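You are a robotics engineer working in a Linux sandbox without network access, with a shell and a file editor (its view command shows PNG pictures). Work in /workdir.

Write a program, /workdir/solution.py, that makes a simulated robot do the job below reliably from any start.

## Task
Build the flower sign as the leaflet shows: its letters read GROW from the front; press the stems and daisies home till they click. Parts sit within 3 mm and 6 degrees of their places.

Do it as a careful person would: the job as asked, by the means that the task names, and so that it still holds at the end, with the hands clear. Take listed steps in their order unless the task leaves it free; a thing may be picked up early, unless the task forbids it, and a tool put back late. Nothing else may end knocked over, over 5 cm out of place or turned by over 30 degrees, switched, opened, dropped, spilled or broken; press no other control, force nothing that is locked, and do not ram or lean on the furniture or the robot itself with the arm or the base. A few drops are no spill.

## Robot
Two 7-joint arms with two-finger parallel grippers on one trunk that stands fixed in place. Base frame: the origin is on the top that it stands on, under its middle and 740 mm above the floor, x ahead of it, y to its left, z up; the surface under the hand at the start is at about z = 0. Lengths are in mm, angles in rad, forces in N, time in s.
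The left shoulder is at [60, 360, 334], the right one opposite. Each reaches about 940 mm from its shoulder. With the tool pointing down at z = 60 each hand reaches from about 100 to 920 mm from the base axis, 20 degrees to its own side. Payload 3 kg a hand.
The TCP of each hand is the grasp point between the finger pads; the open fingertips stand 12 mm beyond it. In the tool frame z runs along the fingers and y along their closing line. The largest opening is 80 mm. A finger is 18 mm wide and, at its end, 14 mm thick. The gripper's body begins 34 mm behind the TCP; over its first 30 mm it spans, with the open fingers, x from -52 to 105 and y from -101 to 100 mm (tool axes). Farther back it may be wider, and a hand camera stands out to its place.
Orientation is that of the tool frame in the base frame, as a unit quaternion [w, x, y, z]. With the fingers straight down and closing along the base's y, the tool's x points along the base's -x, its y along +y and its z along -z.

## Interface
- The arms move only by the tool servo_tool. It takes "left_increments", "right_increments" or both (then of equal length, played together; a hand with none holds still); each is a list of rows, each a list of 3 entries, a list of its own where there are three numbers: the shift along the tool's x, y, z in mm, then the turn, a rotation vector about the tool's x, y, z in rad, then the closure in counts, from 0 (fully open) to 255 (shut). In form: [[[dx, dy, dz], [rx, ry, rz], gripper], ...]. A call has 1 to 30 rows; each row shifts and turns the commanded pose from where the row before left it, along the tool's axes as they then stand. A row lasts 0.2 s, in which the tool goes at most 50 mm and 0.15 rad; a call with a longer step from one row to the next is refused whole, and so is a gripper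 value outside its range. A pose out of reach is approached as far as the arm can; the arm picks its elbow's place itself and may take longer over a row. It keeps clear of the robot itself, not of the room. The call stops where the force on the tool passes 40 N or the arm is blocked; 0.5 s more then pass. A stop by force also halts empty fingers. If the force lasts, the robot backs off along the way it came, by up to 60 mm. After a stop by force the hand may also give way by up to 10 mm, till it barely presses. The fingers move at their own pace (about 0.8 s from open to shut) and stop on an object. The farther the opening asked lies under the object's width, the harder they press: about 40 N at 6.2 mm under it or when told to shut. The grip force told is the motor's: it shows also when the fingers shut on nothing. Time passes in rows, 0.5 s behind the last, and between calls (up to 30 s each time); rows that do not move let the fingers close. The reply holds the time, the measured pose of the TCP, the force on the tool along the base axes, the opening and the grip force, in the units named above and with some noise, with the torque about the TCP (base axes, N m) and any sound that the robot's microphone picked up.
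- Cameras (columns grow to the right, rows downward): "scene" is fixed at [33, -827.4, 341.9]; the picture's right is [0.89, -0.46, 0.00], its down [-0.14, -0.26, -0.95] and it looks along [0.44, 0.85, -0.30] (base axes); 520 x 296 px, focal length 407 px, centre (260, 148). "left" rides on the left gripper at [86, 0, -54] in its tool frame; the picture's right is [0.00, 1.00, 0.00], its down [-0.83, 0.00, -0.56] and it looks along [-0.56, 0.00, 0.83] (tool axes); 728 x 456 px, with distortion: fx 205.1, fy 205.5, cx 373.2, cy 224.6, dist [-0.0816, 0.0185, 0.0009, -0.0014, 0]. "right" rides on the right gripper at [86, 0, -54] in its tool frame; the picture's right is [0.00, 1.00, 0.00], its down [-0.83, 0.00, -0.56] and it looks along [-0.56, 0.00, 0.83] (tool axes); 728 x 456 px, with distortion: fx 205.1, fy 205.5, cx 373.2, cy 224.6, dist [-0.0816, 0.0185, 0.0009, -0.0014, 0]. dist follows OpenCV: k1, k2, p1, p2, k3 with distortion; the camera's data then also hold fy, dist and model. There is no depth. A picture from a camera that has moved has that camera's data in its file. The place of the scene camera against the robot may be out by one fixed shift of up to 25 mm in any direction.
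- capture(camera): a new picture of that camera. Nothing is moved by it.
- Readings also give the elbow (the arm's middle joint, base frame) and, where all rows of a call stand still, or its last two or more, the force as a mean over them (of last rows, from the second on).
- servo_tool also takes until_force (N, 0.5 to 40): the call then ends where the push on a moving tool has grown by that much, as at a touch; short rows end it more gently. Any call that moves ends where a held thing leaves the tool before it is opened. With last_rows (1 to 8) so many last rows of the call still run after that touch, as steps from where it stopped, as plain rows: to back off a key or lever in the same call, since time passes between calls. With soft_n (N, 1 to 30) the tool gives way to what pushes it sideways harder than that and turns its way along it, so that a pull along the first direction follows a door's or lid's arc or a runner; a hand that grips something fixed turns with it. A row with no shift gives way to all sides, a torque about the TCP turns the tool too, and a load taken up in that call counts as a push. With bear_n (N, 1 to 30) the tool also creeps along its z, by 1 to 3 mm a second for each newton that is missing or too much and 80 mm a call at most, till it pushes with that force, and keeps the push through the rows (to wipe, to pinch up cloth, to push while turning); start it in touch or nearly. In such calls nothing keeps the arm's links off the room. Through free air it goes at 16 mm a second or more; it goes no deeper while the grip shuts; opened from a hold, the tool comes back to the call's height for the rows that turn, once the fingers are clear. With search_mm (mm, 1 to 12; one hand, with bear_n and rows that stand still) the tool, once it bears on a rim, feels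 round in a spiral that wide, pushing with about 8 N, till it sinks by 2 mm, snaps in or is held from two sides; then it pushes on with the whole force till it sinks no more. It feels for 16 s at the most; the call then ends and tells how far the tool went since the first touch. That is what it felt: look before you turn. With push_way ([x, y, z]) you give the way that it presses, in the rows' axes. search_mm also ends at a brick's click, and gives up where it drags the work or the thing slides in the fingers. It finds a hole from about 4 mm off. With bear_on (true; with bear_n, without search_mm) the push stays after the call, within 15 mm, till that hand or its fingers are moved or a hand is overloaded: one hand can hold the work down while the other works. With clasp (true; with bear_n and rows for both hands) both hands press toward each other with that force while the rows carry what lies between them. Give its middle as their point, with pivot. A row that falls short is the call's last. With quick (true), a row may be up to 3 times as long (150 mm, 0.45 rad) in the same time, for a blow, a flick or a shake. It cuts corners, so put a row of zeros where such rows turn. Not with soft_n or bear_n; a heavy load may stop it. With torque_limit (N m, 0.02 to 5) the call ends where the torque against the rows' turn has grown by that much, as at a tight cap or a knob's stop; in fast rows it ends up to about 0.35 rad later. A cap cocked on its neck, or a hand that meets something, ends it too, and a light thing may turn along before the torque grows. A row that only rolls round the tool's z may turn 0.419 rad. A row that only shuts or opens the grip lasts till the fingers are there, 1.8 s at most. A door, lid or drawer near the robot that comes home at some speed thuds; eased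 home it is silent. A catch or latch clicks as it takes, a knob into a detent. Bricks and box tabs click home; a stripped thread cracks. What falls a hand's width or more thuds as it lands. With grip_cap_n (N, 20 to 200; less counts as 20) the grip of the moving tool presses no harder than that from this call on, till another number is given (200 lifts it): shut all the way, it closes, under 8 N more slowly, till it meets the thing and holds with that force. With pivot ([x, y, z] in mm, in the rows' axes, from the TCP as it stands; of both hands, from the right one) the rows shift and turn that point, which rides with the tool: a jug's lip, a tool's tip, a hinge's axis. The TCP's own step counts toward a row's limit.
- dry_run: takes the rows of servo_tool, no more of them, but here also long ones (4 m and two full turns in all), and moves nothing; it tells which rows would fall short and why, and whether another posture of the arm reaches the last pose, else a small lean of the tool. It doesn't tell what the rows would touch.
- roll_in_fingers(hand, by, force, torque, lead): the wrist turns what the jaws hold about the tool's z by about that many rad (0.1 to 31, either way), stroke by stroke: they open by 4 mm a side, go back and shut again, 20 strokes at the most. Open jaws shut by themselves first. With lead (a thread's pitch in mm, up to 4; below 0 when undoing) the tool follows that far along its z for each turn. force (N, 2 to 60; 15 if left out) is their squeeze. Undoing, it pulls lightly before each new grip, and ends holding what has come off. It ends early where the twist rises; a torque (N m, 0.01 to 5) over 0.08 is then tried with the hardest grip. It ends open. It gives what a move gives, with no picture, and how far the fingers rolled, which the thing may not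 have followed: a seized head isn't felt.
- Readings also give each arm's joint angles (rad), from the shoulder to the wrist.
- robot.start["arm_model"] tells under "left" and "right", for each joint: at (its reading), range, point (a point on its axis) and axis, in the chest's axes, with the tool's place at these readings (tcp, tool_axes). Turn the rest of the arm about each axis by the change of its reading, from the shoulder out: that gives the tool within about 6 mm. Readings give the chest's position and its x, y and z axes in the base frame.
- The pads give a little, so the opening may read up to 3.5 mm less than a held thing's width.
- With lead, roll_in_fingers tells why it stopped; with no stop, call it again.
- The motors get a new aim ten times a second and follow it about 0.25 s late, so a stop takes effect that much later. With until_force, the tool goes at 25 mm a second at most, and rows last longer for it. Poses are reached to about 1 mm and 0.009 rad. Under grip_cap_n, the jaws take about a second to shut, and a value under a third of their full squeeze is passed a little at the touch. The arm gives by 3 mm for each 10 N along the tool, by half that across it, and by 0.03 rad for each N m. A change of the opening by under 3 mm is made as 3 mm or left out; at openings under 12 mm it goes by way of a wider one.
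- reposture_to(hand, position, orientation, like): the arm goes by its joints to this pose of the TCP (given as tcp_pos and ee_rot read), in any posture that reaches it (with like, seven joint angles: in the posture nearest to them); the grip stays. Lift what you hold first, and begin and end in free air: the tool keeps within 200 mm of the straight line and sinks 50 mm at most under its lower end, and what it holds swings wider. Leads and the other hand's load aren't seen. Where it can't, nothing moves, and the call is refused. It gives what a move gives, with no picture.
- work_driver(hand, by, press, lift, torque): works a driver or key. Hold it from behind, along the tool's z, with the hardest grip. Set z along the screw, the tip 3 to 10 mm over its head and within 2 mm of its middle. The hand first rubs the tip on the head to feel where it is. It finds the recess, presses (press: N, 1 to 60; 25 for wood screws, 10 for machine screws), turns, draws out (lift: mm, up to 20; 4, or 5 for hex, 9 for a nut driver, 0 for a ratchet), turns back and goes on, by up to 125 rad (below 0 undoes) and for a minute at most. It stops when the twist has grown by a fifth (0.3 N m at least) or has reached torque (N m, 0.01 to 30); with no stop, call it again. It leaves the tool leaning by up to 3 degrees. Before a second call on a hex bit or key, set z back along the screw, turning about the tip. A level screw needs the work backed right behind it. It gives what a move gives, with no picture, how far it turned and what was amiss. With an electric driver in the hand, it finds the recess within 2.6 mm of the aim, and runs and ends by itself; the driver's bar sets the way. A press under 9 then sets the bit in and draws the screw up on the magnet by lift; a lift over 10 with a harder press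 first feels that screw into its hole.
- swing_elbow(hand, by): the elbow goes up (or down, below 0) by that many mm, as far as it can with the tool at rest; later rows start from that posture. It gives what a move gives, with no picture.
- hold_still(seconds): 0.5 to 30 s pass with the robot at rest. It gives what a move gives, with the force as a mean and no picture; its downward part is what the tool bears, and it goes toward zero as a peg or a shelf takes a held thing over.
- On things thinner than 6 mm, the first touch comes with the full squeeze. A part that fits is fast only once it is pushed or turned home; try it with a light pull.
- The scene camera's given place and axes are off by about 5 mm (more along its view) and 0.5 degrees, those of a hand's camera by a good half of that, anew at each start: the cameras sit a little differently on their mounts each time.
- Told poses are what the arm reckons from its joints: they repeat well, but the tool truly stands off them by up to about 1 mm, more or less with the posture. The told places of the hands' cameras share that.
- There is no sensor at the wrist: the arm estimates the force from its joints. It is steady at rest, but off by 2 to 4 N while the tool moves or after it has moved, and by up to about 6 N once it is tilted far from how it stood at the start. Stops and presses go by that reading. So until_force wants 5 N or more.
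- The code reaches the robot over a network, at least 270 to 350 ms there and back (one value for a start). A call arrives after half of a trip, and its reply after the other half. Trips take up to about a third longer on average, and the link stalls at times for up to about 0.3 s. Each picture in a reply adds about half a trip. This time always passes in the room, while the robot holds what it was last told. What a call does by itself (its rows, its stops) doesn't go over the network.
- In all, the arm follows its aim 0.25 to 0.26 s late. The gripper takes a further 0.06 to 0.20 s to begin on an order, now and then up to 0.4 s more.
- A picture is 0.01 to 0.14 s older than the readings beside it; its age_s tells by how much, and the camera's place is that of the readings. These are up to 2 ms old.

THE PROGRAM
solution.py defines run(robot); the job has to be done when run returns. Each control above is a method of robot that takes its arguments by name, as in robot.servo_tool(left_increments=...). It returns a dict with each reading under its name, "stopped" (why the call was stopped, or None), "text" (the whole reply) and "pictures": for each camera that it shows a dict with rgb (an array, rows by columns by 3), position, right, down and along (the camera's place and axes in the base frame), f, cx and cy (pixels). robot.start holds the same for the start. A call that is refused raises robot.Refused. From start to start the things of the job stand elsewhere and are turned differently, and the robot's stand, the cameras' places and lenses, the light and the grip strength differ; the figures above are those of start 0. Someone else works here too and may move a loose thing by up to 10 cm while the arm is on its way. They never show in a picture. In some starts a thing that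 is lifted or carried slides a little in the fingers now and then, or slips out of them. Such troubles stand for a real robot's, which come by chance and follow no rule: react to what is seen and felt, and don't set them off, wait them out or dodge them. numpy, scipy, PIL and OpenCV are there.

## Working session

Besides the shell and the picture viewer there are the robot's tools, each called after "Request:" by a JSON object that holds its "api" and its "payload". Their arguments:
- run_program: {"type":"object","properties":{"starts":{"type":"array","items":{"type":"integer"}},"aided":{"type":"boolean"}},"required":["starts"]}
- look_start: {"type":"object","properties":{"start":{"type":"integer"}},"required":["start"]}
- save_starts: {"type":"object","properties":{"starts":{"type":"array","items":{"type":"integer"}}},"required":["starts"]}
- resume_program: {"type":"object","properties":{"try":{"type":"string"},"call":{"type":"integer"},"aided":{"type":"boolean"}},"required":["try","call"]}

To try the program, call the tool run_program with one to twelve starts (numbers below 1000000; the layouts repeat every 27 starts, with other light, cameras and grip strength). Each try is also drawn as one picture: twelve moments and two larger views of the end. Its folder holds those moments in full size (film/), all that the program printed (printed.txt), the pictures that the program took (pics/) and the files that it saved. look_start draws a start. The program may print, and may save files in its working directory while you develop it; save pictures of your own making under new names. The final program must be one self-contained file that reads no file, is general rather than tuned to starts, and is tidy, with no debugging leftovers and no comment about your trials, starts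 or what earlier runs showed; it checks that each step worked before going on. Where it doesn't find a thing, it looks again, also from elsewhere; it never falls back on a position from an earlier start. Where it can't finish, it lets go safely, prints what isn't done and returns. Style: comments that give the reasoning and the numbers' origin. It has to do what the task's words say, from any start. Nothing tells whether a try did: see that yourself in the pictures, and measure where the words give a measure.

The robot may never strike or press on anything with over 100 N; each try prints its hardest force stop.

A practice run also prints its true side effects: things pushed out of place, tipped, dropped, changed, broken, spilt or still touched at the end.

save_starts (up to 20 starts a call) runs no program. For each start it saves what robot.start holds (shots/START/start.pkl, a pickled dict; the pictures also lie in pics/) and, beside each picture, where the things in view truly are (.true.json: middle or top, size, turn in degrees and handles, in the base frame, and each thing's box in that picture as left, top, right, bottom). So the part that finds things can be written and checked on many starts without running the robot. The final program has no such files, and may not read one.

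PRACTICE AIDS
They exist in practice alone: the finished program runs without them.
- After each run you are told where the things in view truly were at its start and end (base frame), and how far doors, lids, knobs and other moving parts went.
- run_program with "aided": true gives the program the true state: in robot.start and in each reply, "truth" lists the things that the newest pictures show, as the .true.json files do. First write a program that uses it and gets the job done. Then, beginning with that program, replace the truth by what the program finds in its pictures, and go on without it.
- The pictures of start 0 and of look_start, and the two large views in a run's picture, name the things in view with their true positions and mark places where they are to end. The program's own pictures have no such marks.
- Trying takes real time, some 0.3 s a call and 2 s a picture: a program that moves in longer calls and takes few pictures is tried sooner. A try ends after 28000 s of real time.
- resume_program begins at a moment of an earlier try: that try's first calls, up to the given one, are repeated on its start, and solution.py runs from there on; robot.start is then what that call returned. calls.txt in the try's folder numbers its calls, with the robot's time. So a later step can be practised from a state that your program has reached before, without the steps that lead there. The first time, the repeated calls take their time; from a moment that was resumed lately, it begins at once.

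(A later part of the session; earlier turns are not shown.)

```bash
cd /workdir; cat src/65_view.py src/70_fit.py
```

```text
# --------------------------------------------------------------------------------------------
# Pictures.
# --------------------------------------------------------------------------------------------

def box_ranges(eye, rays, solids):
    """How far each unit ray goes till it meets one of the boxes."""
    to_box = np.moveaxis(inv(solids)[:, :3], 1, 0)
    start, way = (to_box @ [*eye, 1])[..., None], to_box[..., :3] @ rays.T + 1e-12
    middle, half = -start / way, 1 / np.abs(way)
    enter, leave = functools.reduce(np.maximum, middle - half), functools.reduce(np.minimum, middle + half)
    return np.where((enter < leave) & (enter > 0), enter, np.inf).min(axis=0, initial=np.inf)


def ball_ranges(eye, rays, balls):
    along = rays @ (balls[:, :3] - eye).T
    chord = balls[:, 3] ** 2 - norm(balls[:, :3] - eye) ** 2 + along ** 2
    return np.where((chord > 0) & (along > 0), along - np.sqrt(np.abs(chord)), np.inf).min(axis=1)


def sample(image, pixels):
    flat = pixels.reshape(-1, pixels.shape[-2] or 1, 2).astype(np.float32)
    values = cv2.remap(image, flat, None, cv2.INTER_LINEAR, borderMode=cv2.BORDER_REPLICATE) if flat.size else np.zeros(0)
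    return values.reshape(pixels.shape[:-1] + image.shape[2:])


def distort(flat, distortion):
    k1, k2, p1, p2, k3 = distortion
    r = dot(flat, flat)[..., None]
    return flat * (1 + r * (k1 + r * (k2 + r * k3)) + 2 * flat @ [[p2], [p1]]) + r * [p2, p1]


@functools.lru_cache
def ray_table(size, focal, centre, distortion):
    """The ray through each pixel, in the camera's axes."""
    flat = aim = (np.stack(np.meshgrid(*map(np.arange, size)), axis=-1) - centre) / focal
    for _ in range(12):
        flat = flat + 0.7 * (aim - distort(flat, distortion))
    return np.pad(flat, ((0, 0), (0, 0), (0, 1)), constant_values=1).astype(np.float32)


def chroma(rgb):
    logs = np.log(rgb + 8)  # the 8 keeps the grain of dark places from counting
    return logs[..., ::2] - logs[..., 1:2]


class View:
    """A picture from a hand's camera, with the robot as it then stood."""

    def __init__(self, picture, arm, arms):
        self.arm, self.tool, self.opening = arm, arm.pose, arm.opening
        self.rgb = picture["rgb"].astype(np.float32)
        self.focal = np.array([picture["f"], picture["fy"]])
        self.centre = np.array([picture["cx"], picture["cy"]])
        self.distortion = picture["dist"]
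        self.size = np.array(self.rgb.shape[1::-1])
        self.ray_table = ray_table(*map(tuple, (self.size, self.focal, self.centre, self.distortion)))
        self.balls = np.concatenate([limb_balls(a.side, link_frames(a.side, a.posture))[0, LINK <= (5 if a is arm else 7)]
                                     for a in arms]) + [0, 0, 0, 10]
        self.solids = np.concatenate([FIXED[1:], FEET, arm.pose @ hand_boxes(arm.opening)[[0, 5, 6, 7, 8]]]
                                     + [a.pose @ hand_boxes(a.opening) for a in arms if a is not arm])
        self.balance()

    def balance(self):
        """Takes the exposure from the table top, and the camera's colour cast from it and the wood.

        Glare moves those two colours opposite ways, so it cancels in their mean.
        """
        pixels = np.stack(np.meshgrid(np.arange(4, self.size[0], 5), np.arange(4, 300, 5)), axis=-1).reshape(-1, 2)
        rays, eye = self.rays(pixels), self.pose[:3, 3]
        spots = eye - rays * eye[2] / np.minimum(rays[:, 2:], -1e-3)
        rgb = self.rgb[pixels[:, 1], pixels[:, 0]]
        casts = chroma(rgb) - np.array([COLOURS["table"], COLOURS["wood"]])[:, None]
        table, wood = (norm(spots - [280, 0, 0]) < 600) & (norm(casts - self.arm.cast) < 0.17)
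        self.brightness = np.median(rgb[table if table.sum() > 200 else ...].max(axis=1))
        if table.sum() > 800 and wood.sum() > 80:
            self.arm.cast = (np.median(casts[0, table], axis=0) + np.median(casts[1, wood], axis=0)) / 2
        self.cast = self.arm.cast.astype(np.float32)

    def chances(self, rgb, shade=0.0):
        """For each pixel value the chance of each of the COLOURS; shade is that of grey being white."""
        tint = chroma(rgb) - self.cast
        along, across = tint @ HUES.T - DEPTHS, tint @ (HUES[:, ::-1] * np.float32([1, -1])).T
        off = (along / SPREAD_ALONG) ** 2 + (across / SPREAD_ACROSS) ** 2
        near = 1 / (1 + off / 8)
        odds = np.square(np.square(near)) * near / (SPREAD_ALONG * SPREAD_ACROSS)
        light = functools.reduce(np.maximum, np.moveaxis(rgb, -1, 0)) / self.brightness
        odds[..., COLOUR_NUMBER["dark"]] /= 1 + (light / 0.75) ** 8
        chances = odds / (odds @ np.ones((len(COLOURS), 1), np.float32) + 0.5)
        chances[..., COLOUR_NUMBER["white"]] *= 1 - (1 - shade) / (1 + (light / 0.8) ** 6)
        for name, likes in BLURS_INTO.items():
            chances[..., COLOUR_NUMBER[name]] += sum(share * chances[..., COLOUR_NUMBER[like]] for like, share in likes.items())
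        return chances

    def colour_maps(self):
        return np.moveaxis(200 * self.chances(cv2.GaussianBlur(self.rgb, (0, 0), 0.6)), 2, 0).astype(np.uint8)

    @property
    def pose(self):
        """The camera is taken to ride on the told tool, so that errors of that pose cancel in moves."""
        return self.tool @ self.arm.mount @ self.arm.camera_error

    def pixels(self, points):
        """Where points show; those behind the camera fall far outside the picture."""
        local = (points - self.pose[:3, 3]) @ self.pose[:3, :3]
        return distort(np.clip(local[..., :2] / np.maximum(local[..., 2:], 1e-3), -5, 5), self.distortion) * self.focal + self.centre

    def rays(self, pixels):
        return unit(sample(self.ray_table, pixels)) @ self.pose[:3, :3].T

    def frames(self, pixels, border=4):
        inside = np.abs(pixels - (self.size - 1) / 2) < self.size / 2 - border
        return inside[..., 0] & inside[..., 1]

    def free_range(self, rays, solids):
        eye = self.pose[:3, 3]
        return np.minimum(box_ranges(eye, rays, np.concatenate([self.solids, *solids])), ball_ranges(eye, rays, self.balls))

    def coarse_sight(self):
        """The rays through every third pixel, and how far the robot lets them go."""
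        pixels = np.stack(np.meshgrid(*[np.arange(1, size, 3) for size in self.size]), axis=-1)
        rays = self.rays(pixels)
        return rays, np.array([self.free_range(row, []) for row in rays])

    def range_map(self, solids):
        rays, ranges = self.coarse_sight
        for solid in solids:
            ranges = np.minimum(ranges, box_ranges(self.pose[:3, 3], rays.reshape(-1, 3), solid).reshape(ranges.shape))
        return cv2.resize(np.minimum(ranges, 1e4).astype(np.float32), tuple(self.size), interpolation=cv2.INTER_NEAREST)


# Points on the lines that a shape should show: where they are on it, the direction across the
# line in the picture, and the colours' numbers behind and ahead in that direction (-1: background).
Lines = namedtuple("Lines", "view points across behind ahead")


def lines_of(shape, pose, view, solids):
    """The shape's outline and colour borders, as far as the robot and the solids leave them in view."""
    eye = apply(inv(pose), view.pose[:3, 3])
    facing = dot(shape.normals, eye - shape.triangles[:, 0]) > 0
    a, b = shape.line_faces.T
    shown = (facing[a] != facing[b]) | (facing[a] & shape.differ(a, b))
    points = shape.line_points[shown]
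    pixels = view.pixels(apply(pose, points))
    steps = view.pixels(apply(pose, points + shape.line_steps[shown])) - pixels
    run = np.cumsum(np.append(0, np.minimum(norm(steps), 10) * view.frames(pixels)))[1:]
    total = run.max(initial=0)
    chosen = np.unique(np.searchsorted(run, np.arange(0.5, total, np.clip(total / 240, 1.5, 6))))
    points, pixels, across = points[chosen], pixels[chosen], unit(steps[chosen]) @ [[0, -1], [1, 0]]
    ranges = norm(points - eye)
    sides = np.array([-across, across])
    faces, far = shape.first_hits(eye, view.rays(pixels + 0.6 * sides).reshape(-1, 3) @ pose[:3, :3])
    free = view.free_range(view.rays(pixels + 1.5 * sides).reshape(-1, 3), solids)
    faces, far, free = (values.reshape(2, -1) for values in (faces, far, free))
    good = np.all((far > 0.9 * ranges) & (free > 0.985 * ranges - 1), axis=0) & np.any(far < 1.1 * ranges, axis=0)
    good &= shape.differ(*faces) | (np.minimum(*faces) < 0)
    return Lines(view, points[good], across[good], *np.append(shape.colours, -1)[faces[:, good]])


# --------------------------------------------------------------------------------------------
# Fitting shapes to pictures. A twist is a small shift and turn (six numbers) in some frame.
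# --------------------------------------------------------------------------------------------

LEAN=0.4
STEP = 0.5  # px between samples across a line
# How far a told tool pose is off from one posture to the next: "up to about 1 mm".
POSTURE_ERROR = np.array([0.6, 0.6, 0.6, 0.0015, 0.0015, 0.0015])
# How far a camera is off its mount: "a good half" of 5 mm and 0.5 degrees, and more along its view.
MOUNT_ERROR = np.array([3.0, 3.0, 5.0, 0.008, 0.008, 0.008])


def twisted(twist):
    return shift(*twist[:3]) @ turn(twist[3:])


def twist_of(pose):
    return np.append(pose[:3, 3], turn_vector(pose))


def find_edges(lines, pose, reach):
    """For each point of the lines: how many px across it the picture shows its edge, and how plainly.

    An edge is a steep change that has the right colours on its two sides.
    """
    view, across = lines.view, lines.across[:, None]
    offsets = np.arange(-reach - 4, reach + 4.01, STEP)
    track = view.pixels(apply(pose, lines.points))[:, None] + offsets[:, None] * across
    along = across @ [[0, 1], [-1, 0]]
    rgb = sum(sample(view.rgb, track + aside * along) for aside in (-1, 0, 1)) / 3
    light = rgb @ np.full(3, 1 / 3, np.float32)
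    slope = norm(np.roll(rgb, -1, axis=1) - np.roll(rgb, 1, axis=1)) / (light.mean(axis=1, keepdims=True) + 20)
    chances = view.chances(rgb, shade=0.5)
    behind, ahead = (chances[np.arange(len(rgb)), :, colour] for colour in (lines.behind, lines.ahead))
    behind, ahead = (np.where(colour[:, None] < 0, 1 - 0.7 * other, own)
                     for colour, own, other in ((lines.behind, behind, ahead), (lines.ahead, ahead, behind)))
    behind, ahead = ((np.roll(chance, 3 * way, axis=1) + np.roll(chance, 6 * way, axis=1)) / 2
                     for chance, way in ((behind, 1), (ahead, -1)))
    # A hole is told by being darker than what is round it.
    darkening = np.clip(8 * np.log((np.roll(light, 2, axis=1) + 8) / (np.roll(light, -2, axis=1) + 8)), -1, 1)
    behind = np.where(lines.behind[:, None] == COLOUR_NUMBER["dark"], np.maximum(-darkening, 0), behind)
    ahead = np.where(lines.ahead[:, None] == COLOUR_NUMBER["dark"], np.maximum(darkening, 0), ahead)
    peaks = (slope >= np.roll(slope, 1, axis=1)) & (slope >= np.roll(slope, -1, axis=1)) & (np.abs(offsets) <= reach)
    plain = peaks * slope / (slope + 0.1) * (0.1 + 0.9 * behind) * (0.1 + 0.9 * ahead)
    best = np.argmax(plain / (1 + (offsets / reach) ** 2), axis=1)
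    near = np.clip(best[:, None] + np.arange(-2, 3), 0, len(offsets) - 1)
    weights = np.take_along_axis(slope, near, axis=1) ** 2 + 1e-9
    weights -= 0.9 * weights.min(axis=1, keepdims=True)
    # Blur makes the brighter side of an edge spread, by up to 0.4 px.
    before, after = np.take_along_axis(light, np.clip(best[:, None] + [-5, 5], 0, len(offsets) - 1), axis=1).T + 1
    spread = LEAN * (after - before) / (after + before)
    return dot(weights, offsets[near]) / weights.sum(axis=1) + spread, plain[np.arange(len(rgb)), best]


def edge_rates(lines, pose, frame):
    """By how many px each point moves across its line for a twist of the shape in that frame."""
    points = apply(pose, lines.points)
    pixels = lines.view.pixels(points + 0.1 * np.vstack([np.zeros(3), frame[:3, :3].T])[:, None])
    pull = dot(pixels[1:] - pixels[0], lines.across).T / 0.1
    return np.hstack([pull, np.cross(apply(inv(frame), points), pull)])


def solve_twists(equations, spreads, offsets, scale):
    """The twists that best meet the edges, are small against their spreads and undo the offsets.

    Each equation stands for one picture: rates for the twists, rates for the error of the arm's
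    posture (None if that doesn't enter), the edges' offsets and their weights. Edges that
    disagree by much more than the scale lose their say. Returns the twists and their spreads.
    """
    count = len(spreads)
    spreads = np.concatenate([spreads] + [POSTURE_ERROR] * len(equations))
    rates = []
    for i, (shared, own, _, _) in enumerate(equations):
        rates.append(np.pad(shared, ((0, 0), (0, len(spreads) - count))))
        if own is not None:
            rates[-1][:, count + 6 * i:count + 6 * i + 6] = own
    rates = np.concatenate(rates) * spreads
    misses, weights = (np.concatenate([equation[k] for equation in equations]) for k in (2, 3))
    prior = -np.pad(offsets, (0, len(spreads) - count)) / spreads
    twists = np.zeros(len(spreads))
    for width in (3 * scale, 1.5 * scale, scale, scale):
        # Neighbouring points err alike, so each counts as if it were good to about 1 px only.
        weighted = rates.T * weights / (1 + ((misses - rates @ twists) / width) ** 2) ** 2 / max(1, scale ** 2)
        spread = np.linalg.inv(weighted @ rates + np.eye(len(spreads)))
        twists = spread @ (weighted @ misses + prior)
    return (twists * spreads)[:count], (np.sqrt(np.diag(spread)) * spreads)[:count]


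# A fit: the pose, the share of the lines that the pictures confirm, how many px of line that is
# out of, and how uncertain the pose is.
Fit = namedtuple("Fit", "pose match length spread")


def fit(shape, pose, views, solids, spreads, reaches=(6, 3, 2), frame=None, held=False):
    """Moves a shape till its lines lie on the pictures' edges; spreads say how far it may go.

    The spreads count in the frame, which is level at the shape's origin if none is given.
    """
    frame = on_table(*pose[:2, 3], 0, pose[2, 3]) if frame is None else frame
    start, spread, match, length = pose, np.array(spreads, float), 0.0, 0.0
    for reach in reaches:
        seen = [lines for lines in (lines_of(shape, pose, view, solids) for view in views) if len(lines.points) > 3]
        views = [lines.view for lines in seen]
        if not seen:
            return Fit(pose, 0.0, 0.0, spread)
        edges = [find_edges(lines, pose, reach) for lines in seen]
        rates = [edge_rates(lines, pose, frame) for lines in seen]
        twist, spread = solve_twists([(rate, None if held else edge_rates(lines, pose, lines.view.tool), *edge)
                                      for lines, rate, edge in zip(seen, rates, edges)],
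                                     spreads, twist_of(inv(frame) @ pose @ inv(start) @ frame), 0.3 + reach / 6)
        pose = frame @ twisted(twist) @ inv(frame) @ pose
        agreement = np.concatenate([plain / (1 + ((miss - rate @ twist) / 1.2) ** 4) for rate, (miss, plain) in zip(rates, edges)])
        match, length = agreement.mean(), len(agreement)
    return Fit(pose, match, length, spread)


def pad_lines(view):
    """The borders of the dark finger pads that the camera sees, in the tool frame."""
    x, y, back, tip = 9.4, view.opening / 2 + 9.3, -5.7, 8.6  # measured on calibrated pictures
    corners = np.array([(x, y - 7, tip), (x, y, tip), (x, y, back), (-x, y, back), (-x, y - 7, back)])
    points = np.linspace(corners[:-1], corners[1:], 12)[2:-2].reshape(-1, 3)
    steps = np.tile(unit(np.diff(corners, axis=0)), (8, 1))
    points, steps = np.vstack([points, points * [1, -1, 1]]), np.vstack([steps, steps * [-1, 1, -1]])
    along = unit(view.pixels(apply(view.tool, points + steps)) - view.pixels(apply(view.tool, points)))
    return Lines(view, points, along @ [[0, -1], [1, 0]], np.full(len(points), COLOUR_NUMBER["dark"]), np.full(len(points), -1))


def calibrate(arms, views, kit, things, reaches):
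    """Finds where the cameras truly sit, and with that anew where the things stand on the table.

    The pads are near and tell mostly a camera's shift; the things are far and tell its turn.
    """
    spreads = np.concatenate([MOUNT_ERROR] * len(arms) + [[20, 20, 1e-3, 1e-6, 1e-6, 0.2]] * len(things))
    for reach in reaches:
        equations = []
        frames = [shift(*thing.pose[:3, 3]) for thing in things]
        for view in views:
            targets = [(lines_of(thing.shape, thing.pose, view, kit.solids(but=[thing])), thing.pose) for thing in things]
            parts = []
            for k, (lines, pose) in enumerate(targets + [(pad_lines(view), view.tool)] * (view.opening > 70)):
                if len(lines.points) > 3:
                    rates = np.zeros((len(lines.points), len(arms) + len(things), 6))
                    rates[:, arms.index(view.arm)] = -edge_rates(lines, pose, view.pose)
                    if k < len(things):
                        rates[:, len(arms) + k] = edge_rates(lines, pose, frames[k])
                    parts.append((rates.reshape(len(rates), -1), edge_rates(lines, pose, view.tool) * (k < len(things)),
                                  *find_edges(lines, pose, reach)))
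            if parts:
                equations.append([np.concatenate(column) for column in zip(*parts)])
        offsets = np.concatenate([twist_of(arm.camera_error) for arm in arms] + [np.zeros(6 * len(things))])
        twists, spread = (values.reshape(-1, 6) for values in solve_twists(equations, spreads, offsets, 0.3 + reach / 6))
        for arm, twist in zip(arms, twists):
            arm.camera_error = arm.camera_error @ twisted(twist)
        for thing, frame, twist in zip(things, frames, twists[len(arms):]):
            thing.pose = frame @ twisted(twist) @ inv(frame) @ thing.pose
    return spread[:len(arms)]
```

```bash
cd /workdir; cat src/72_search.py src/75_sight.py; cat t_plan.py
```

```text
class ColourSearch:
    """Looks for the poses at which a shape's main colour shows in the pictures."""

    def __init__(self, shape, views, solids, is_possible):
        self.shape, self.views, self.is_possible, self.random = shape, views, is_possible, np.random.default_rng(0)
        colours = shape.colours[shape.probe_faces]
        colour = np.bincount(colours).argmax()
        self.probes, self.normals = shape.probes[colours == colour], shape.normals[shape.probe_faces[colours == colour]]
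        self.ranges = [view.range_map(solids) for view in views]
        self.evidence = []
        for view in views:
            # A wide stretch of the colour, such as the floor or the table top, counts for nothing.
            shown = view.colour_maps[colour].astype(np.float32) / 200
            width = int(3.5 * shape.radius * view.focal[0] / max(view.pose[2, 3], 100))
            self.evidence.append(shown - 0.25 - 0.75 * cv2.blur(shown, (width, width)))

    def seeds(self, rests, count):
        """Poses, each one of the rests turned and shifted on the table, with a probe on a likely pixel."""
        found = []
        for view, evidence, ranges in zip(self.views, self.evidence, self.ranges):
            likely = np.argwhere(evidence > 0.1)
            rows, columns = likely[self.random.integers(len(likely), size=count if len(likely) else 0)].T
            poses = spins(360)[self.random.integers(360, size=len(rows))] @ self.random.choice(rests, len(rows))
            probes = (poses[:, :3, :3] @ self.random.choice(self.probes, len(rows))[..., None])[..., 0] + poses[:, :3, 3]
            rays, eye = view.rays(np.column_stack([columns, rows])), view.pose[:3, 3]
            far = (probes[:, 2] - eye[2]) / np.minimum(rays[:, 2], -1e-3)
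            poses[:, :2, 3] += (eye + far[:, None] * rays - probes)[:, :2]
            found.append(poses[(far > 0) & (far < ranges[rows, columns])])
        found = np.concatenate(found)
        return found[self.is_possible(found)]

    def scores(self, poses):
        points = self.probes @ poses[:, :3, :3].transpose(0, 2, 1) + poses[:, None, :3, 3]
        normals = self.normals @ poses[:, :3, :3].transpose(0, 2, 1)
        total = np.zeros(len(poses))
        for view, evidence, ranges in zip(self.views, self.evidence, self.ranges):
            to_eye, pixels = view.pose[:3, 3] - points, view.pixels(points)
            far = norm(to_eye)
            weights = np.maximum(0, dot(normals, to_eye)) / far ** 2
            total += np.sum(weights * sample(evidence, pixels) * view.frames(pixels) * (far < sample(ranges, pixels) + 3), axis=1)
        return total * self.is_possible(poses)

    def distinct(self, poses, scores, count):
        """The best poses that put the shape at clearly different places."""
        order = np.argsort(-scores)[:400]
        order = order[scores[order] > 0]
        marks = self.probes[::7] @ poses[order, :3, :3].transpose(0, 2, 1) + poses[order, None, :3, 3]
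        middles, sizes = marks.mean(axis=1), marks.std(axis=1)
        open_ones, chosen = np.ones(len(order), bool), []
        while open_ones.any() and len(chosen) < count:
            i = np.argmax(open_ones)
            chosen.append(order[i])
            open_ones &= norm(middles - middles[i]) + 2 * norm(sizes - sizes[i]) > 0.2 * self.shape.radius + 2
        return poses[chosen]

    def jostled(self, poses, freedom, step):
        """The poses, each shifted and turned about the shape's middle by about so many of its radii."""
        poses = np.array(poses)
        twists = self.random.normal(size=(len(poses), 6)) * freedom * step
        turned = Rotation.from_rotvec(1.5 * twists[:, 3:]).as_matrix() @ poses[:, :3, :3]
        poses[:, :3, 3] += self.shape.radius * twists[:, :3] + (poses[:, :3, :3] - turned) @ self.shape.middle
        poses[:, :3, :3] = turned
        return poses

    def climb(self, poses, freedom, count):
        """The best few poses near the given ones, by random steps that get shorter."""
        for keep, step in ((4 * count, 0.2), (4 * count, 0.12), (2 * count, 0.08), (2 * count, 0.05), (count, 0.03), (count, 0.02)):
            poses = self.distinct(poses, self.scores(poses), keep) if len(poses) else poses
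            if not len(poses):
                break
            trials = np.concatenate([poses[None], [self.jostled(poses, freedom, step) for _ in range(24)]])
            best = self.scores(trials.reshape(-1, 4, 4)).reshape(len(trials), -1).argmax(axis=0)
            poses = trials[best, np.arange(len(poses))]
        return poses


# --------------------------------------------------------------------------------------------
# Knowing where the things are.
# --------------------------------------------------------------------------------------------

# A true pose has a match of 0.3 to 0.7, as not every edge has contrast; a wrong one under 0.2.
FOUND, CLEARLY_FOUND = 0.23, 0.38
FLAT, FREE = np.array([1.0, 1, 0, 0, 0, 1]), np.ones(6)
RESTING = np.array([8, 8, 0.3, 0.015, 0.015, 0.2])  # a part leans a little in its holder
STANDING = np.array([25, 25, 0.01, 1e-4, 1e-4, 0.5])
# A thing that was measured before is amended by little, so that one poor picture does not spoil that.
UNMOVED, NUDGED = np.array([[0.7, 0.7, 0.01, 1e-4, 1e-4, 0.004], [4, 4, 0.01, 1e-4, 1e-4, 0.025]])
ANYHOW = np.array([8, 8, 8, 0.3, 0.3, 0.3])
# Between flat pads a part can only slide along them and pitch about the closing line (tool axes).
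HELD = np.array([0.8, 0.15, 0.3, 0.005, 0.012, 0.005])
# A stem's distance is hard to see before it is taken, and a daisy may be turned any way.
HELD_SLACK = {"stem": [0.7, 0, 0, 0, 0.013, 0], "daisy": [0, 0, 0, 0, 0, 0.1]}
SLID = np.array([5, 0.3, 5, 0.02, 0.3, 0.02])
# How a thing that stands still may seem to have moved, from the errors of the told tool pose.
SEEMING = np.array([1.5, 1.5, 0.5, 0.002, 0.002, 0.005])
NEAR_REACHES = (14, 7, 4, 2)
NOTHING = Fit(None, 0.0, 0, None)


def best_of(fits):
    return max(fits, key=lambda found: found.match, default=NOTHING)


def kept_unless_beaten(kept, other):
    return other if other.match > 1.1 * kept.match + 0.02 else kept


class Sight:
    def __init__(self, kit, arms):
        self.kit, self.arms = kit, arms

    def solids(self, *but):
        for arm in self.arms:
            if arm.part is not None:
                arm.part.pose = arm.pose @ arm.hold
        for part in self.kit.parts:
            if part.fitted and self.kit.plinth.pose is not None:
                part.pose = self.kit.plinth.pose @ part.seat
        return self.kit.solids(but=but)

    def looks(self, thing):
        """The shapes that tell a thing, each with what may hide it. Where little shows of the plinth, its parts help."""
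        yield thing.shape, self.solids(thing)
        borne = tuple(part for part in self.kit.letters + self.kit.stems if part.fitted)
        if thing is self.kit.plinth and borne:
            yield self.kit.sign_with(borne), self.solids(thing, *borne)

    def fit(self, thing, pose, views, spreads, reaches=None, **options):
        """A fit whose match is marked down where few lines back it, or where it is free to tilt."""
        reaches, best = reaches or ((8, 4, 2) if isinstance(thing, Part) else (20, 12, 7, 4, 2)), None
        for shape, solids in self.looks(thing):
            if best is None or best.match < CLEARLY_FOUND:
                found = fit(shape, pose, views, solids, spreads, reaches, **options)
                found = found._replace(match=found.match * min(1, found.length / 60) * (0.88 if spreads is ANYHOW else 1))
                best = best_of([best or found, found])
        return best

    def find(self, thing, views, near=None, radius=np.inf):
        """The best fit that the pictures offer for the thing. Its own pose is not used."""
        # A stem would readily fit the edges of the other one, so that is given a wide berth.
        others = [part.pose @ column(20, part.length) for part in self.kit.stems if thing in self.kit.stems
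                  and part is not thing and part.pose is not None]
        hiding = list(self.looks(thing))[-1][1]
        solids = np.concatenate([FEET, FIXED, *hiding, *others])

        def is_possible(poses):
            middles = poses[:, :3] @ [*thing.shape.middle, 1]
            free = ball_gaps(np.pad(middles, ((0, 0), (0, 1))), solids).min(axis=0) > 2
            within = (middles[:, 0] > -130) & (middles[:, 0] < 720) & (np.abs(middles[:, 1]) < 1000)
            return free & within & (near is None or norm((middles - near)[:, :2]) < radius)

        def best_from(poses, spreads):
            fits = [self.fit(thing, pose @ twin, views, spreads) for pose in poses for twin in thing.twins]
            return best_of(found for found in fits if is_possible(found.pose[None])[0])

        search = ColourSearch(thing.shape, views, hiding, is_possible)
        stages = [(thing.rests, FLAT, STANDING)]
        if isinstance(thing, Part):
            # It stands as it should, has fallen onto the table, or lies on or against something.
            on_top = [shift(z=up) @ rest for rest in thing.rests for up in (0, (HOLDER_TOP + PLINTH_TOP) / 2)]
            stages = [(thing.rests[:1], FLAT, RESTING), (thing.rests[1:], FLAT, RESTING), (on_top, FREE, ANYHOW)]
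        results = []
        for rests, freedom, spreads in stages:
            best = best_from(search.climb(search.seeds(np.array(rests), 900), freedom, 5), spreads)
            # Colour places a thing only roughly, and the fit may then have caught the wrong edges.
            for step in (0.2, 0.15, 0.1):
                if 0.5 * FOUND < best.match < 1.15 * CLEARLY_FOUND:
                    best = best_of([best, best_from(search.jostled([best.pose] * (6 // len(thing.twins)), freedom, step), spreads)])
            results.append(best)
            if best.match > CLEARLY_FOUND:
                break
        return best_of(results)

    def calibrate(self, views):
        """Finds the plinth, and from it and the pads where the cameras sit. Returns whether it did."""
        plinth = self.kit.plinth
        plinth.pose = self.find(plinth, views).pose
        if plinth.pose is not None:
            calibrate(self.arms, views, self.kit, [plinth], (16, 10, 6, 3, 2, 2))
            found = best_of(self.fit(plinth, plinth.pose @ twin, views, STANDING, (3, 2)) for twin in plinth.twins)
            plinth.pose = found.pose if found.match > CLEARLY_FOUND else None
        return plinth.pose is not None

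    def find_lost(self, views):
        """Looks for all that has no pose, the plainest things first."""
        kit = self.kit
        # The holders look alike, and the W is nearly as blue as the table: they need a hint.
        hints = {kit.letter_holder: (kit.letters, 75), kit.flower_holder: (kit.stems, 75), kit.letters[3]: (kit.letters, 150)}
        for thing in [kit.leaflet, kit.plinth, *kit.letters[:3], *kit.stems, *hints, *kit.pots, *kit.daisies]:
            near, radius = None, np.inf
            if thing in hints:
                loose = [part.middle() for part in hints[thing][0] if part.pose is not None and not part.fitted]
                if thing.last_pose is not None:
                    near, radius = thing.middle(), 250
                elif loose:
                    near, radius = np.mean(loose, axis=0), hints[thing][1]
            if thing.pose is None and (near is not None or thing not in hints):
                found = self.find(thing, views, near, radius)
                if isinstance(thing, Part) and thing.last_pose is not None and kit.plinth.pose is not None:
                    found = best_of([found, self.fit_at_seat(thing, views)])  # it may have slipped into its place
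                if found.match > FOUND:
                    thing.pose, thing.inspected = found.pose, False

    def refit(self, thing, views):
        """The fit from where the thing is thought to be."""
        if not isinstance(thing, Part):
            return kept_unless_beaten(*(self.fit(thing, thing.pose, views, spreads, NEAR_REACHES) for spreads in (UNMOVED, NUDGED)))
        twins = thing.twins if thing in self.kit.daisies else [np.eye(4)]
        return best_of(self.fit(thing, thing.pose @ twin, views, RESTING, NEAR_REACHES) for twin in twins)

    def confirm(self, thing, view):
        """Measures anew where a thing is. If it has moved, so may others: it is then given as lost."""
        found = self.refit(thing, [view])
        if found.match < FOUND or norm(apply(found.pose, thing.shape.middle) - thing.middle()) > 8:
            thing.lose()
            raise Trouble(f"the {thing.name} does not show at its place")
        thing.pose = found.pose

    def lose_moved(self, views):
        """Has those things lost that should show in the pictures, and don't do so at their place."""
        held = [arm.part for arm in self.arms]
        for thing in self.kit.things:
            if thing.pose is not None and thing not in held and not getattr(thing, "fitted", False):
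                found = self.refit(thing, views)
                moved_by = norm(apply(found.pose, thing.shape.middle) - thing.middle())
                if found.length > 60 and (found.match < 0.8 * FOUND or moved_by > 4 + 0.06 * thing.shape.radius):
                    thing.lose()

    def from_here(self, thing, view):
        """A thing's pose as one picture has it, taking on the error of the told tool pose there."""
        found = self.fit(thing, thing.pose, [view], SEEMING, (7, 4, 2), held=True)
        return found.pose if found.match > FOUND else thing.pose

    def measure_hold(self, arm, view):
        """Measures how the part sits in the fingers. Returns whether it showed there at all.

        One picture tells the distance poorly, so the hold is taken to be as it was gripped, with
        small amends, unless it has plainly slid.
        """
        part = arm.part
        frame = view.tool @ turn(np.arctan2(arm.hold[0, 2], arm.hold[2, 2]) * Y)  # z along the part
        twins, slack = part.twins if part.kind == "daisy" else spins(1), HELD_SLACK.get(part.kind, 0)

        def fit_from(spreads, slide=0.0, pitch=0.0):
            starts = view.tool @ shift(z=slide) @ turn(pitch * Y) @ arm.gripped @ twins
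            return best_of(fit(part.shape, start, [view], self.solids(part), spreads + slack, NEAR_REACHES, frame, held=True)
                           for start in starts)

        kept, slid = fit_from(HELD), fit_from(SLID)
        if max(kept.match, slid.match) < CLEARLY_FOUND:
            slid = best_of([slid] + [fit_from(SLID, slide, pitch) for slide in (0, 8) for pitch in np.linspace(-1, 1, 10)])
        found = kept_unless_beaten(kept, slid)
        if found.match > FOUND:
            arm.hold = inv(view.tool) @ found.pose
            arm.gripped = arm.hold if found is slid else arm.gripped
        return found.match > FOUND

    def fit_at_seat(self, part, views):
        """The fit at a part's seat. A letter is taken to face the wrong way only if that fits clearly better."""
        spreads = [1.5, 1.5, 1.5, 0.03, 0.03, 0.03 if part.kind == "letter" else 0.15]
        right, *turned = (self.fit(part, self.kit.plinth.pose @ part.seat @ twin, views, spreads, (6, 3, 2)) for twin in part.twins)
        return best_of([right] + [found for found in turned if part.kind != "letter" or found.match > 1.15 * right.match])

    def is_seated(self, part, pose, within=3.0):
        """By the task's measure: within 3 mm and 6 degrees of its place."""
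        seat = self.kit.plinth.pose @ part.seat
        distance, angle = apart(nearest(seat @ part.spins, pose), pose)
        tilt = np.arccos(min(1, pose[2, 2]))
        return distance < within and (angle if part.kind == "letter" else tilt) < np.radians(6)

    def shows_seated(self, part, views):
        found = self.fit_at_seat(part, views)
        return found.match > FOUND and self.is_seated(part, found.pose)

    def bare_table(self, views):
        """Points of the table top round which the pictures show nothing else for a hand's width."""
        points = np.array([(x, y, 0.0) for x in range(0, 700, 40) for y in range(-880, 900, 40)])
        patch = np.concatenate([spins(16) @ [radius, 0, 0, 0] for radius in (0, 15, 30, 45, 60)])[:, :3]
        bare = np.zeros(len(points), bool)
        for view in views:
            pixels = view.pixels(points[:, None] + patch)
            bare |= np.all(view.frames(pixels) & (sample(view.colour_maps[COLOUR_NUMBER["table"]], pixels) > 40), axis=1)
        return points[bare]


import time,glob,sys,pickle
exec(''.join(open(f).read() for f in sorted(glob.glob('src/[0-7]*.py')))+open('truthkit.py').read())
np.set_printoptions(precision=2,suppress=True,linewidth=200)
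class Fake: pass
def planner(s):
    r=Fake(); r.start=pickle.load(open(f'shots/{s}/start.pkl','rb')); kit=Kit(); arms={x:Arm(r,x) for x in SIDES}
    set_truth(kit,layout_truth(s)); P=Planner(kit,arms,Sight(kit,list(arms.values())))
    P.unseen=[]
    pts=np.array([t.pose[:2,3] for t in kit.things if t.pose is not None]+[FOOT[x][:2,3] for x in SIDES],np.float32); hull=cv2.convexHull(pts)
    P.bare_table=np.array([(x,y,0) for x in range(0,700,40) for y in range(-900,900,40) if cv2.pointPolygonTest(hull,(x,y),True)>-40],float)
    return P
def desc(t): return '%s%s%.0f%s %.1f'%(t.side[0],'w' if t.grasp.width>50 else '',np.degrees(np.arcsin(t.grasp.pose[2,0])),'@' if abs(t.grasp.pose[0,3])>9 else '',t.cost)
if __name__=='__main__':
  for s in map(int,sys.argv[1].split(',')):
    P=planner(s); kit=P.kit; t0=time.time(); out=[]
    for step in kit.steps:
        todo=[p for p in step if p.pose is not None]
        if not todo: continue
        try: todo=P.order(todo)
        except Trouble as e: out.append('**%s**'%[p.name for p in todo])
        for part in todo:
            for n in range(3):
                take=P.take(part)
                if take is None: out.append('**%s**'%part.name); part.fitted=True; break
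                part.pose=pose_of(take.spot); part.fitted=take.spot.is_seat
                out.append(part.name[:1]+part.name[12:13]+' '+desc(take)+('' if part.fitted else ' RELAY'+(take.spot.base.name[0] if take.spot.base else '')))
                if part.fitted: break
    print(s,' | '.join(out),'%.0fs'%(time.time()-t0),[p.name for p in kit.things if p.pose is None] or '',flush=True)
```

```bash
cd /workdir; cat src/10_poses.py src/20_kinematics.py src/35_shapes.py
```

```text
import contextlib
import functools
import itertools
from collections import namedtuple

import cv2
import numpy as np
from scipy.optimize import least_squares
from scipy.sparse.csgraph import dijkstra
from scipy.spatial.transform import Rotation

SIDES = ("left", "right")
OTHER = {"left": "right", "right": "left"}


class Trouble(Exception):
    """A step did not work; its text says what was seen or felt."""


# --------------------------------------------------------------------------------------------
# Poses are 4 x 4 matrices, in mm and rad.
# --------------------------------------------------------------------------------------------

X, Y, Z = np.eye(3)
DOWN = np.diag([-1.0, 1.0, -1.0, 1.0])  # fingers straight down, closing along y


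def shift(x=0.0, y=0.0, z=0.0):
    pose = np.eye(4)
    pose[:3, 3] = x, y, z
    return pose


def turn(vector):
    pose = np.eye(4)
    pose[:3, :3] = cv2.Rodrigues(np.asarray(vector, float))[0]
    return pose


def spins(count):
    return np.array([turn(2 * np.pi * i / count * Z) for i in range(count)])


def inv(pose):
    return np.linalg.inv(pose)


def apply(pose, points):
    return np.asarray(points, float) @ pose[:3, :3].T + pose[:3, 3]


def turn_vector(pose):
    return Rotation.from_matrix(pose[..., :3, :3]).as_rotvec()


def heading(pose):
    return np.arctan2(pose[1, 0], pose[0, 0])


def on_table(x, y, yaw, z=0.0):
    return shift(x, y, z) @ turn(yaw * Z)


def dot(a, b):
    return np.einsum("...i,...i", a, b)


def norm(vectors):
    return np.sqrt(dot(vectors, vectors))


def unit(vectors):
    return vectors / np.maximum(norm(vectors), 1e-9)[..., None]


def between(a, b, part):
    """The pose that far along the straight way from a to b."""
    pose = a @ turn(part * turn_vector(inv(a) @ b))
    pose[:3, 3] = a[:3, 3] + part * (b[:3, 3] - a[:3, 3])
    return pose


def apart(a, b):
    """Distance and angle between two poses."""
    return norm(a[:3, 3] - b[:3, 3]), norm(turn_vector(inv(a) @ b))


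def nearest(poses, pose):
    """That of the poses which is turned the least against the pose."""
    return poses[np.argmin(norm(turn_vector(inv(pose) @ poses)))]


# --------------------------------------------------------------------------------------------
# Kinematics. The joint axes in robot.start["arm_model"] are those of a Franka arm; these are its
# link lengths as modified Denavit-Hartenberg rows (a, d, sine of the twist).
# --------------------------------------------------------------------------------------------

LINKS = [(0, 334, 0), (0, 0, -1), (0, 316, 1), (82.5, 0, 1), (-82.5, 384, -1), (0, 0, 1), (88, 0, 1)]
TOOL = shift(z=207) @ np.diag([-1.0, -1.0, 1.0, 1.0])
FOOT = {"left": shift(60, 360), "right": shift(60, -360)}
# Link angle = reading * SIGN + ZERO.
SIGN = {"left": np.array([-1.0, 1, -1, -1, -1, -1, -1]), "right": np.array([1.0, 1, 1, -1, 1, -1, 1])}
ZERO = np.array([0, 0, 0, 0, 0, np.pi, 0])
LOWEST = np.array([-2.862, -1.728, -2.862, 0.105, -2.862, -0.576, -3.648])
HIGHEST = np.array([2.862, 1.728, 2.862, 3.037, 2.862, 3.124, 2.077])
ROLLS = np.linspace(LOWEST[6] + 0.1, HIGHEST[6] - 0.1, 64)  # the spare freedom, in 5 degree steps


def link_frames(side, postures):
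    """For each posture the frames of the foot, of the seven links and of the tool."""
    angles = np.atleast_2d(postures) * SIGN[side] + ZERO
    frames = np.empty((len(angles), 9, 4, 4))
    frames[:, 0] = FOOT[side]
    for i, (a, d, twist) in enumerate(LINKS):
        joint = np.tile(np.eye(4), (len(angles), 1, 1))
        joint[:, 0, 0] = joint[:, 1, 1] = np.cos(angles[:, i])
        joint[:, 1, 0] = np.sin(angles[:, i])
        joint[:, 0, 1] = -joint[:, 1, 0]
        flat = 1 - abs(twist)
        link = np.array([[1, 0, 0, a], [0, flat, -twist, -twist * d], [0, twist, flat, flat * d], [0, 0, 0, 1]])
        frames[:, i + 1] = frames[:, i] @ link @ joint
    frames[:, 8] = frames[:, 7] @ TOOL
    return frames


def tool_pose(side, posture):
    return link_frames(side, posture)[0, 8]


def joint_room(postures):
    return np.minimum(postures - LOWEST, HIGHEST - postures)


def postures_for(side, poses):
    """All postures that reach the tool poses, and for each the number of its pose.

    With the last joint given, the wrist's middle is known; its distance from the shoulder gives
    the elbow's angle, and the wrist and the shoulder then have two solutions each.
    """
    flange = inv(FOOT[side] @ shift(z=LINKS[0][1])) @ np.asarray(poses) @ inv(TOOL)
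    number = np.repeat(np.arange(len(flange)), len(ROLLS))
    t7 = np.tile(ROLLS * SIGN[side][6], len(flange))[:, None]
    x7, y7, z7, origin = np.moveaxis(flange[number, :3], 2, 0)
    x6, y6 = np.cos(t7) * x7 - np.sin(t7) * y7, -z7
    wrist = origin - 88 * x6
    upper, fore = np.hypot(316, 82.5), np.hypot(384, 82.5)
    found = []
    with np.errstate(invalid="ignore", divide="ignore"):
        t4 = -np.arccos((dot(wrist, wrist) - upper ** 2 - fore ** 2) / (2 * upper * fore))[:, None]
        t4 -= np.arctan(82.5 / 316) + np.arctan(82.5 / 384)
        across = 316 * np.sin(t4) + 82.5 * np.cos(t4) - 82.5  # the wrist in the elbow's axes
        along = 316 * np.cos(t4) - 82.5 * np.sin(t4) + 384
        u, v = dot(wrist, x6)[:, None], dot(wrist, y6)[:, None]
        for wrist_way, shoulder_way in itertools.product((1, -1), repeat=2):
            t6 = np.arctan2(u, v) + wrist_way * np.arccos(along / np.hypot(u, v))
            x5, z5 = np.cos(t6) * x6 - np.sin(t6) * y6, np.sin(t6) * x6 + np.cos(t6) * y6
            x4 = (wrist - along * z5) / across
            t5 = np.arctan2(-dot(x5, np.cross(x4, z5)), dot(x5, x4))
            x3, z3 = np.cos(t4) * x4 - np.sin(t4) * z5, np.sin(t4) * x4 + np.cos(t4) * z5
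            t2 = shoulder_way * np.arccos(z3[:, 2])
            t1 = np.arctan2(shoulder_way * z3[:, 1], shoulder_way * z3[:, 0])
            z2 = np.stack([-np.sin(t1), np.cos(t1), 0 * t1], axis=1)
            t3 = np.arctan2(dot(x3, z2), dot(x3, np.cross(z2, z3)))
            found.append(np.column_stack([t1, t2, t3, t4, t5, t6, t7]))
        postures = ((np.concatenate(found) - ZERO) * SIGN[side] - LOWEST) % (2 * np.pi) + LOWEST
        good = np.all(joint_room(postures) > 0, axis=1)
    return postures[good], np.tile(number, 4)[good]


def follow(side, postures, poses):
    """Where the joints go when each tool is led to a nearby pose with the least joint motion.

    Returns the postures and whether each got there.
    """
    postures = np.array(postures)
    for _ in range(6):
        frames = link_frames(side, postures)
        tool = frames[:, 8]
        # 200 mm a radian makes turns and shifts count about alike.
        miss = np.hstack([(poses[..., :3, 3] - tool[:, :3, 3]) / 200,
                          turn_vector(poses[..., :3, :3] @ tool[:, :3, :3].transpose(0, 2, 1))])
        axes = frames[:, 1:8, :3, 2] * SIGN[side][:, None]
        rates = np.concatenate([np.cross(axes, tool[:, None, :3, 3] - frames[:, 1:8, :3, 3]) / 200, axes], axis=2)
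        pull = np.linalg.solve(rates.transpose(0, 2, 1) @ rates + 1e-3 * np.eye(6), miss[..., None])
        postures += np.clip((rates @ pull)[..., 0], -0.3, 0.3)
    return postures, norm(miss) < 2e-3


# --------------------------------------------------------------------------------------------
# Shapes, for comparing with pictures. A loft is a row of rings of points, closed at both ends,
# with a colour for the first end, for each span between rings and for the last end.
# --------------------------------------------------------------------------------------------

# Colours as the logs of red / green and blue / green, against grey; read off pictures of the kit.
# Shade and glare move a colour toward grey, so it spreads along that way more than across it.
COLOURS = {"table": (-0.16, 0.22), "blue": (-0.29, 0.28), "green": (-0.37, -0.14), "leaf": (-0.47, -0.42),
           "pink": (0.37, 0.12), "purple": (0.25, 0.46), "yellow": (0.11, -0.58), "amber": (0.21, -0.82),
           "wood": (0.25, -0.28), "clay": (0.54, -0.30), "white": (0.01, -0.01), "dark": (0.24, -0.10)}
# The pictures blur colour more than brightness: what thin or small patches may be taken for.
BLURS_INTO = {"leaf": {"green": 1.0, "yellow": 0.6}, "amber": {"yellow": 1.0, "wood": 0.6}, "clay": {"dark": 0.4, "pink": 0.3},
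               "wood": {"yellow": 0.3, "clay": 0.3}}
COLOUR_NUMBER = {name: i for i, name in enumerate(COLOURS)}
HUES = unit(np.array(list(COLOURS.values()), np.float32))
DEPTHS = norm(np.array(list(COLOURS.values()), np.float32))
SPREAD_ALONG = np.where(np.array(list(COLOURS)) == "table", 0.05, 0.06 + 0.1 * DEPTHS).astype(np.float32)
SPREAD_ACROSS = np.where(np.isin(list(COLOURS), ("table", "blue")), 0.03, 0.045 + 0.03 * DEPTHS).astype(np.float32)
PROBES = 100


def loft(rings, *colours):
    return np.array(rings, float), list(colours) if len(colours) > 1 else list(colours) * (len(rings) + 1)


def moved(pose, body):
    return apply(pose, body[0]), body[1]


def lathe(profile, *colours, sides=32):
    """A round body from points (r, z)."""
    return loft([(spins(sides) @ [r, 0, z, 1])[:, :3] for r, z in profile], *colours)


def block(x0, x1, y0, y1, z0, z1, *colours):
    return loft([[(x0, y0, z), (x1, y0, z), (x1, y1, z), (x0, y1, z)] for z in (z0, z1)], *colours)


def stroke(sections, colour):
    """A letter's stroke from its sections, each an outer and an inner point (x, z, x, z)."""
    y = LETTER_DEPTH / 2
    return loft([[(a, -y, b), (a, y, b), (c, y, d), (c, -y, d)] for a, b, c, d in sections], colour)


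def bend(x, z, first, last):
    """Sections round a corner, from and to so many degrees: 18 mm outer radius, 16 mm of stroke."""
    return [(x + 18 * np.cos(a), z + 18 * np.sin(a), x + 2 * np.cos(a), z + 2 * np.sin(a))
            for a in np.radians(np.linspace(first, last, 7))]


class Shape:
    """Triangles, points along the edges that may show as lines, and probes spread over the skin.

    On an angular shape the light also brings out sharp edges between faces of one colour.
    """

    def __init__(self, *lofts, angular=False):
        self.lofts, self.angular = lofts, angular
        corners, faces, colours = [], [], []
        for rings, names in lofts:
            number = len(corners) + np.arange(rings[..., 0].size).reshape(rings.shape[:2])
            beside = np.roll(number, -1, axis=1)
            spans = [np.column_stack([np.full(len(number[0]) - 2, number[0, 0]), number[0, 2:], number[0, 1:-1]])]
            spans += [np.concatenate([np.column_stack([a, b, d]), np.column_stack([a, d, c])])
                      for a, b, c, d in zip(number, beside, number[1:], beside[1:])]
            spans += [(spans[0] + number[-1, 0] - number[0, 0])[:, ::-1]]
            corners += list(rings.reshape(-1, 3))
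            inside_out = np.linalg.det(np.array(corners)[np.concatenate(spans)]).sum() < 0
            for span, name in zip(spans, names):
                faces += list(span[:, ::-1] if inside_out else span)
                colours += [COLOUR_NUMBER[name]] * len(span)
        corners, faces = np.array(corners), np.array(faces)
        self.triangles = corners[faces]
        self.colours = np.array(colours)
        areas = np.cross(self.triangles[:, 1] - self.triangles[:, 0], self.triangles[:, 2] - self.triangles[:, 0]) / 2
        self.normals = unit(areas)
        self.middle = (corners.min(axis=0) + corners.max(axis=0)) / 2
        self.radius = norm(corners - self.middle).max()

        sides = np.sort(np.stack([faces, np.roll(faces, 1, axis=1)], axis=2).reshape(-1, 2), axis=1)
        order = np.lexsort(sides.T)
        ends, pairs = corners[sides[order[::2]]], order.reshape(-1, 2) // 3
        bent = (dot(*self.normals[pairs.T]) < 0.999) | np.not_equal(*self.colours[pairs.T])
        ends, pairs = ends[bent], pairs[bent]
        counts = np.ceil(norm(ends[:, 1] - ends[:, 0]) / max(1.0, self.radius / 100) + 1e-6).astype(int)
        self.line_faces = np.repeat(pairs, counts, axis=0)
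        self.line_steps = np.repeat((ends[:, 1] - ends[:, 0]) / counts[:, None], counts, axis=0)
        along = np.concatenate([np.arange(count) + 0.5 for count in counts])[:, None]
        self.line_points = np.repeat(ends[:, 0], counts, axis=0) + along * self.line_steps

        share = np.cumsum(norm(areas))
        self.probe_faces = np.searchsorted(share, (np.arange(PROBES) + 0.5) / PROBES * share[-1])
        mix = np.random.default_rng(0).dirichlet(np.ones(3), PROBES)
        self.probes = (mix[:, None] @ self.triangles[self.probe_faces])[:, 0]

    def differ(self, a, b):
        """Whether the faces of these numbers look different."""
        return (self.colours[a] != self.colours[b]) | (self.angular & (dot(self.normals[a], self.normals[b]) < 0.6))

    def first_hits(self, eye, rays):
        """For each unit ray from the eye the face that it meets first (-1: none) and how far off."""
        facing = np.nonzero(dot(self.normals, eye - self.triangles[:, 0]) > 0)[0]
        spokes = (self.triangles[facing] - eye).astype(np.float32)
        walls = np.cross(spokes, np.roll(spokes, 1, axis=1))
        rays = rays.astype(np.float32)
        inside = (rays @ walls[:, 0].T >= 0) & (rays @ walls[:, 1].T >= 0) & (rays @ walls[:, 2].T >= 0)
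        ray, face = np.nonzero(inside)
        normals = self.normals[facing[face]]
        far = dot(spokes[face, 0], normals) / np.minimum(dot(rays[ray], normals), -1e-9)
        order = np.argsort(-far)  # so that the nearest is written last
        hits, ranges = np.full(len(rays), -1), np.full(len(rays), np.inf)
        hits[ray[order]], ranges[ray[order]] = facing[face[order]], far[order]
        return hits, ranges
```

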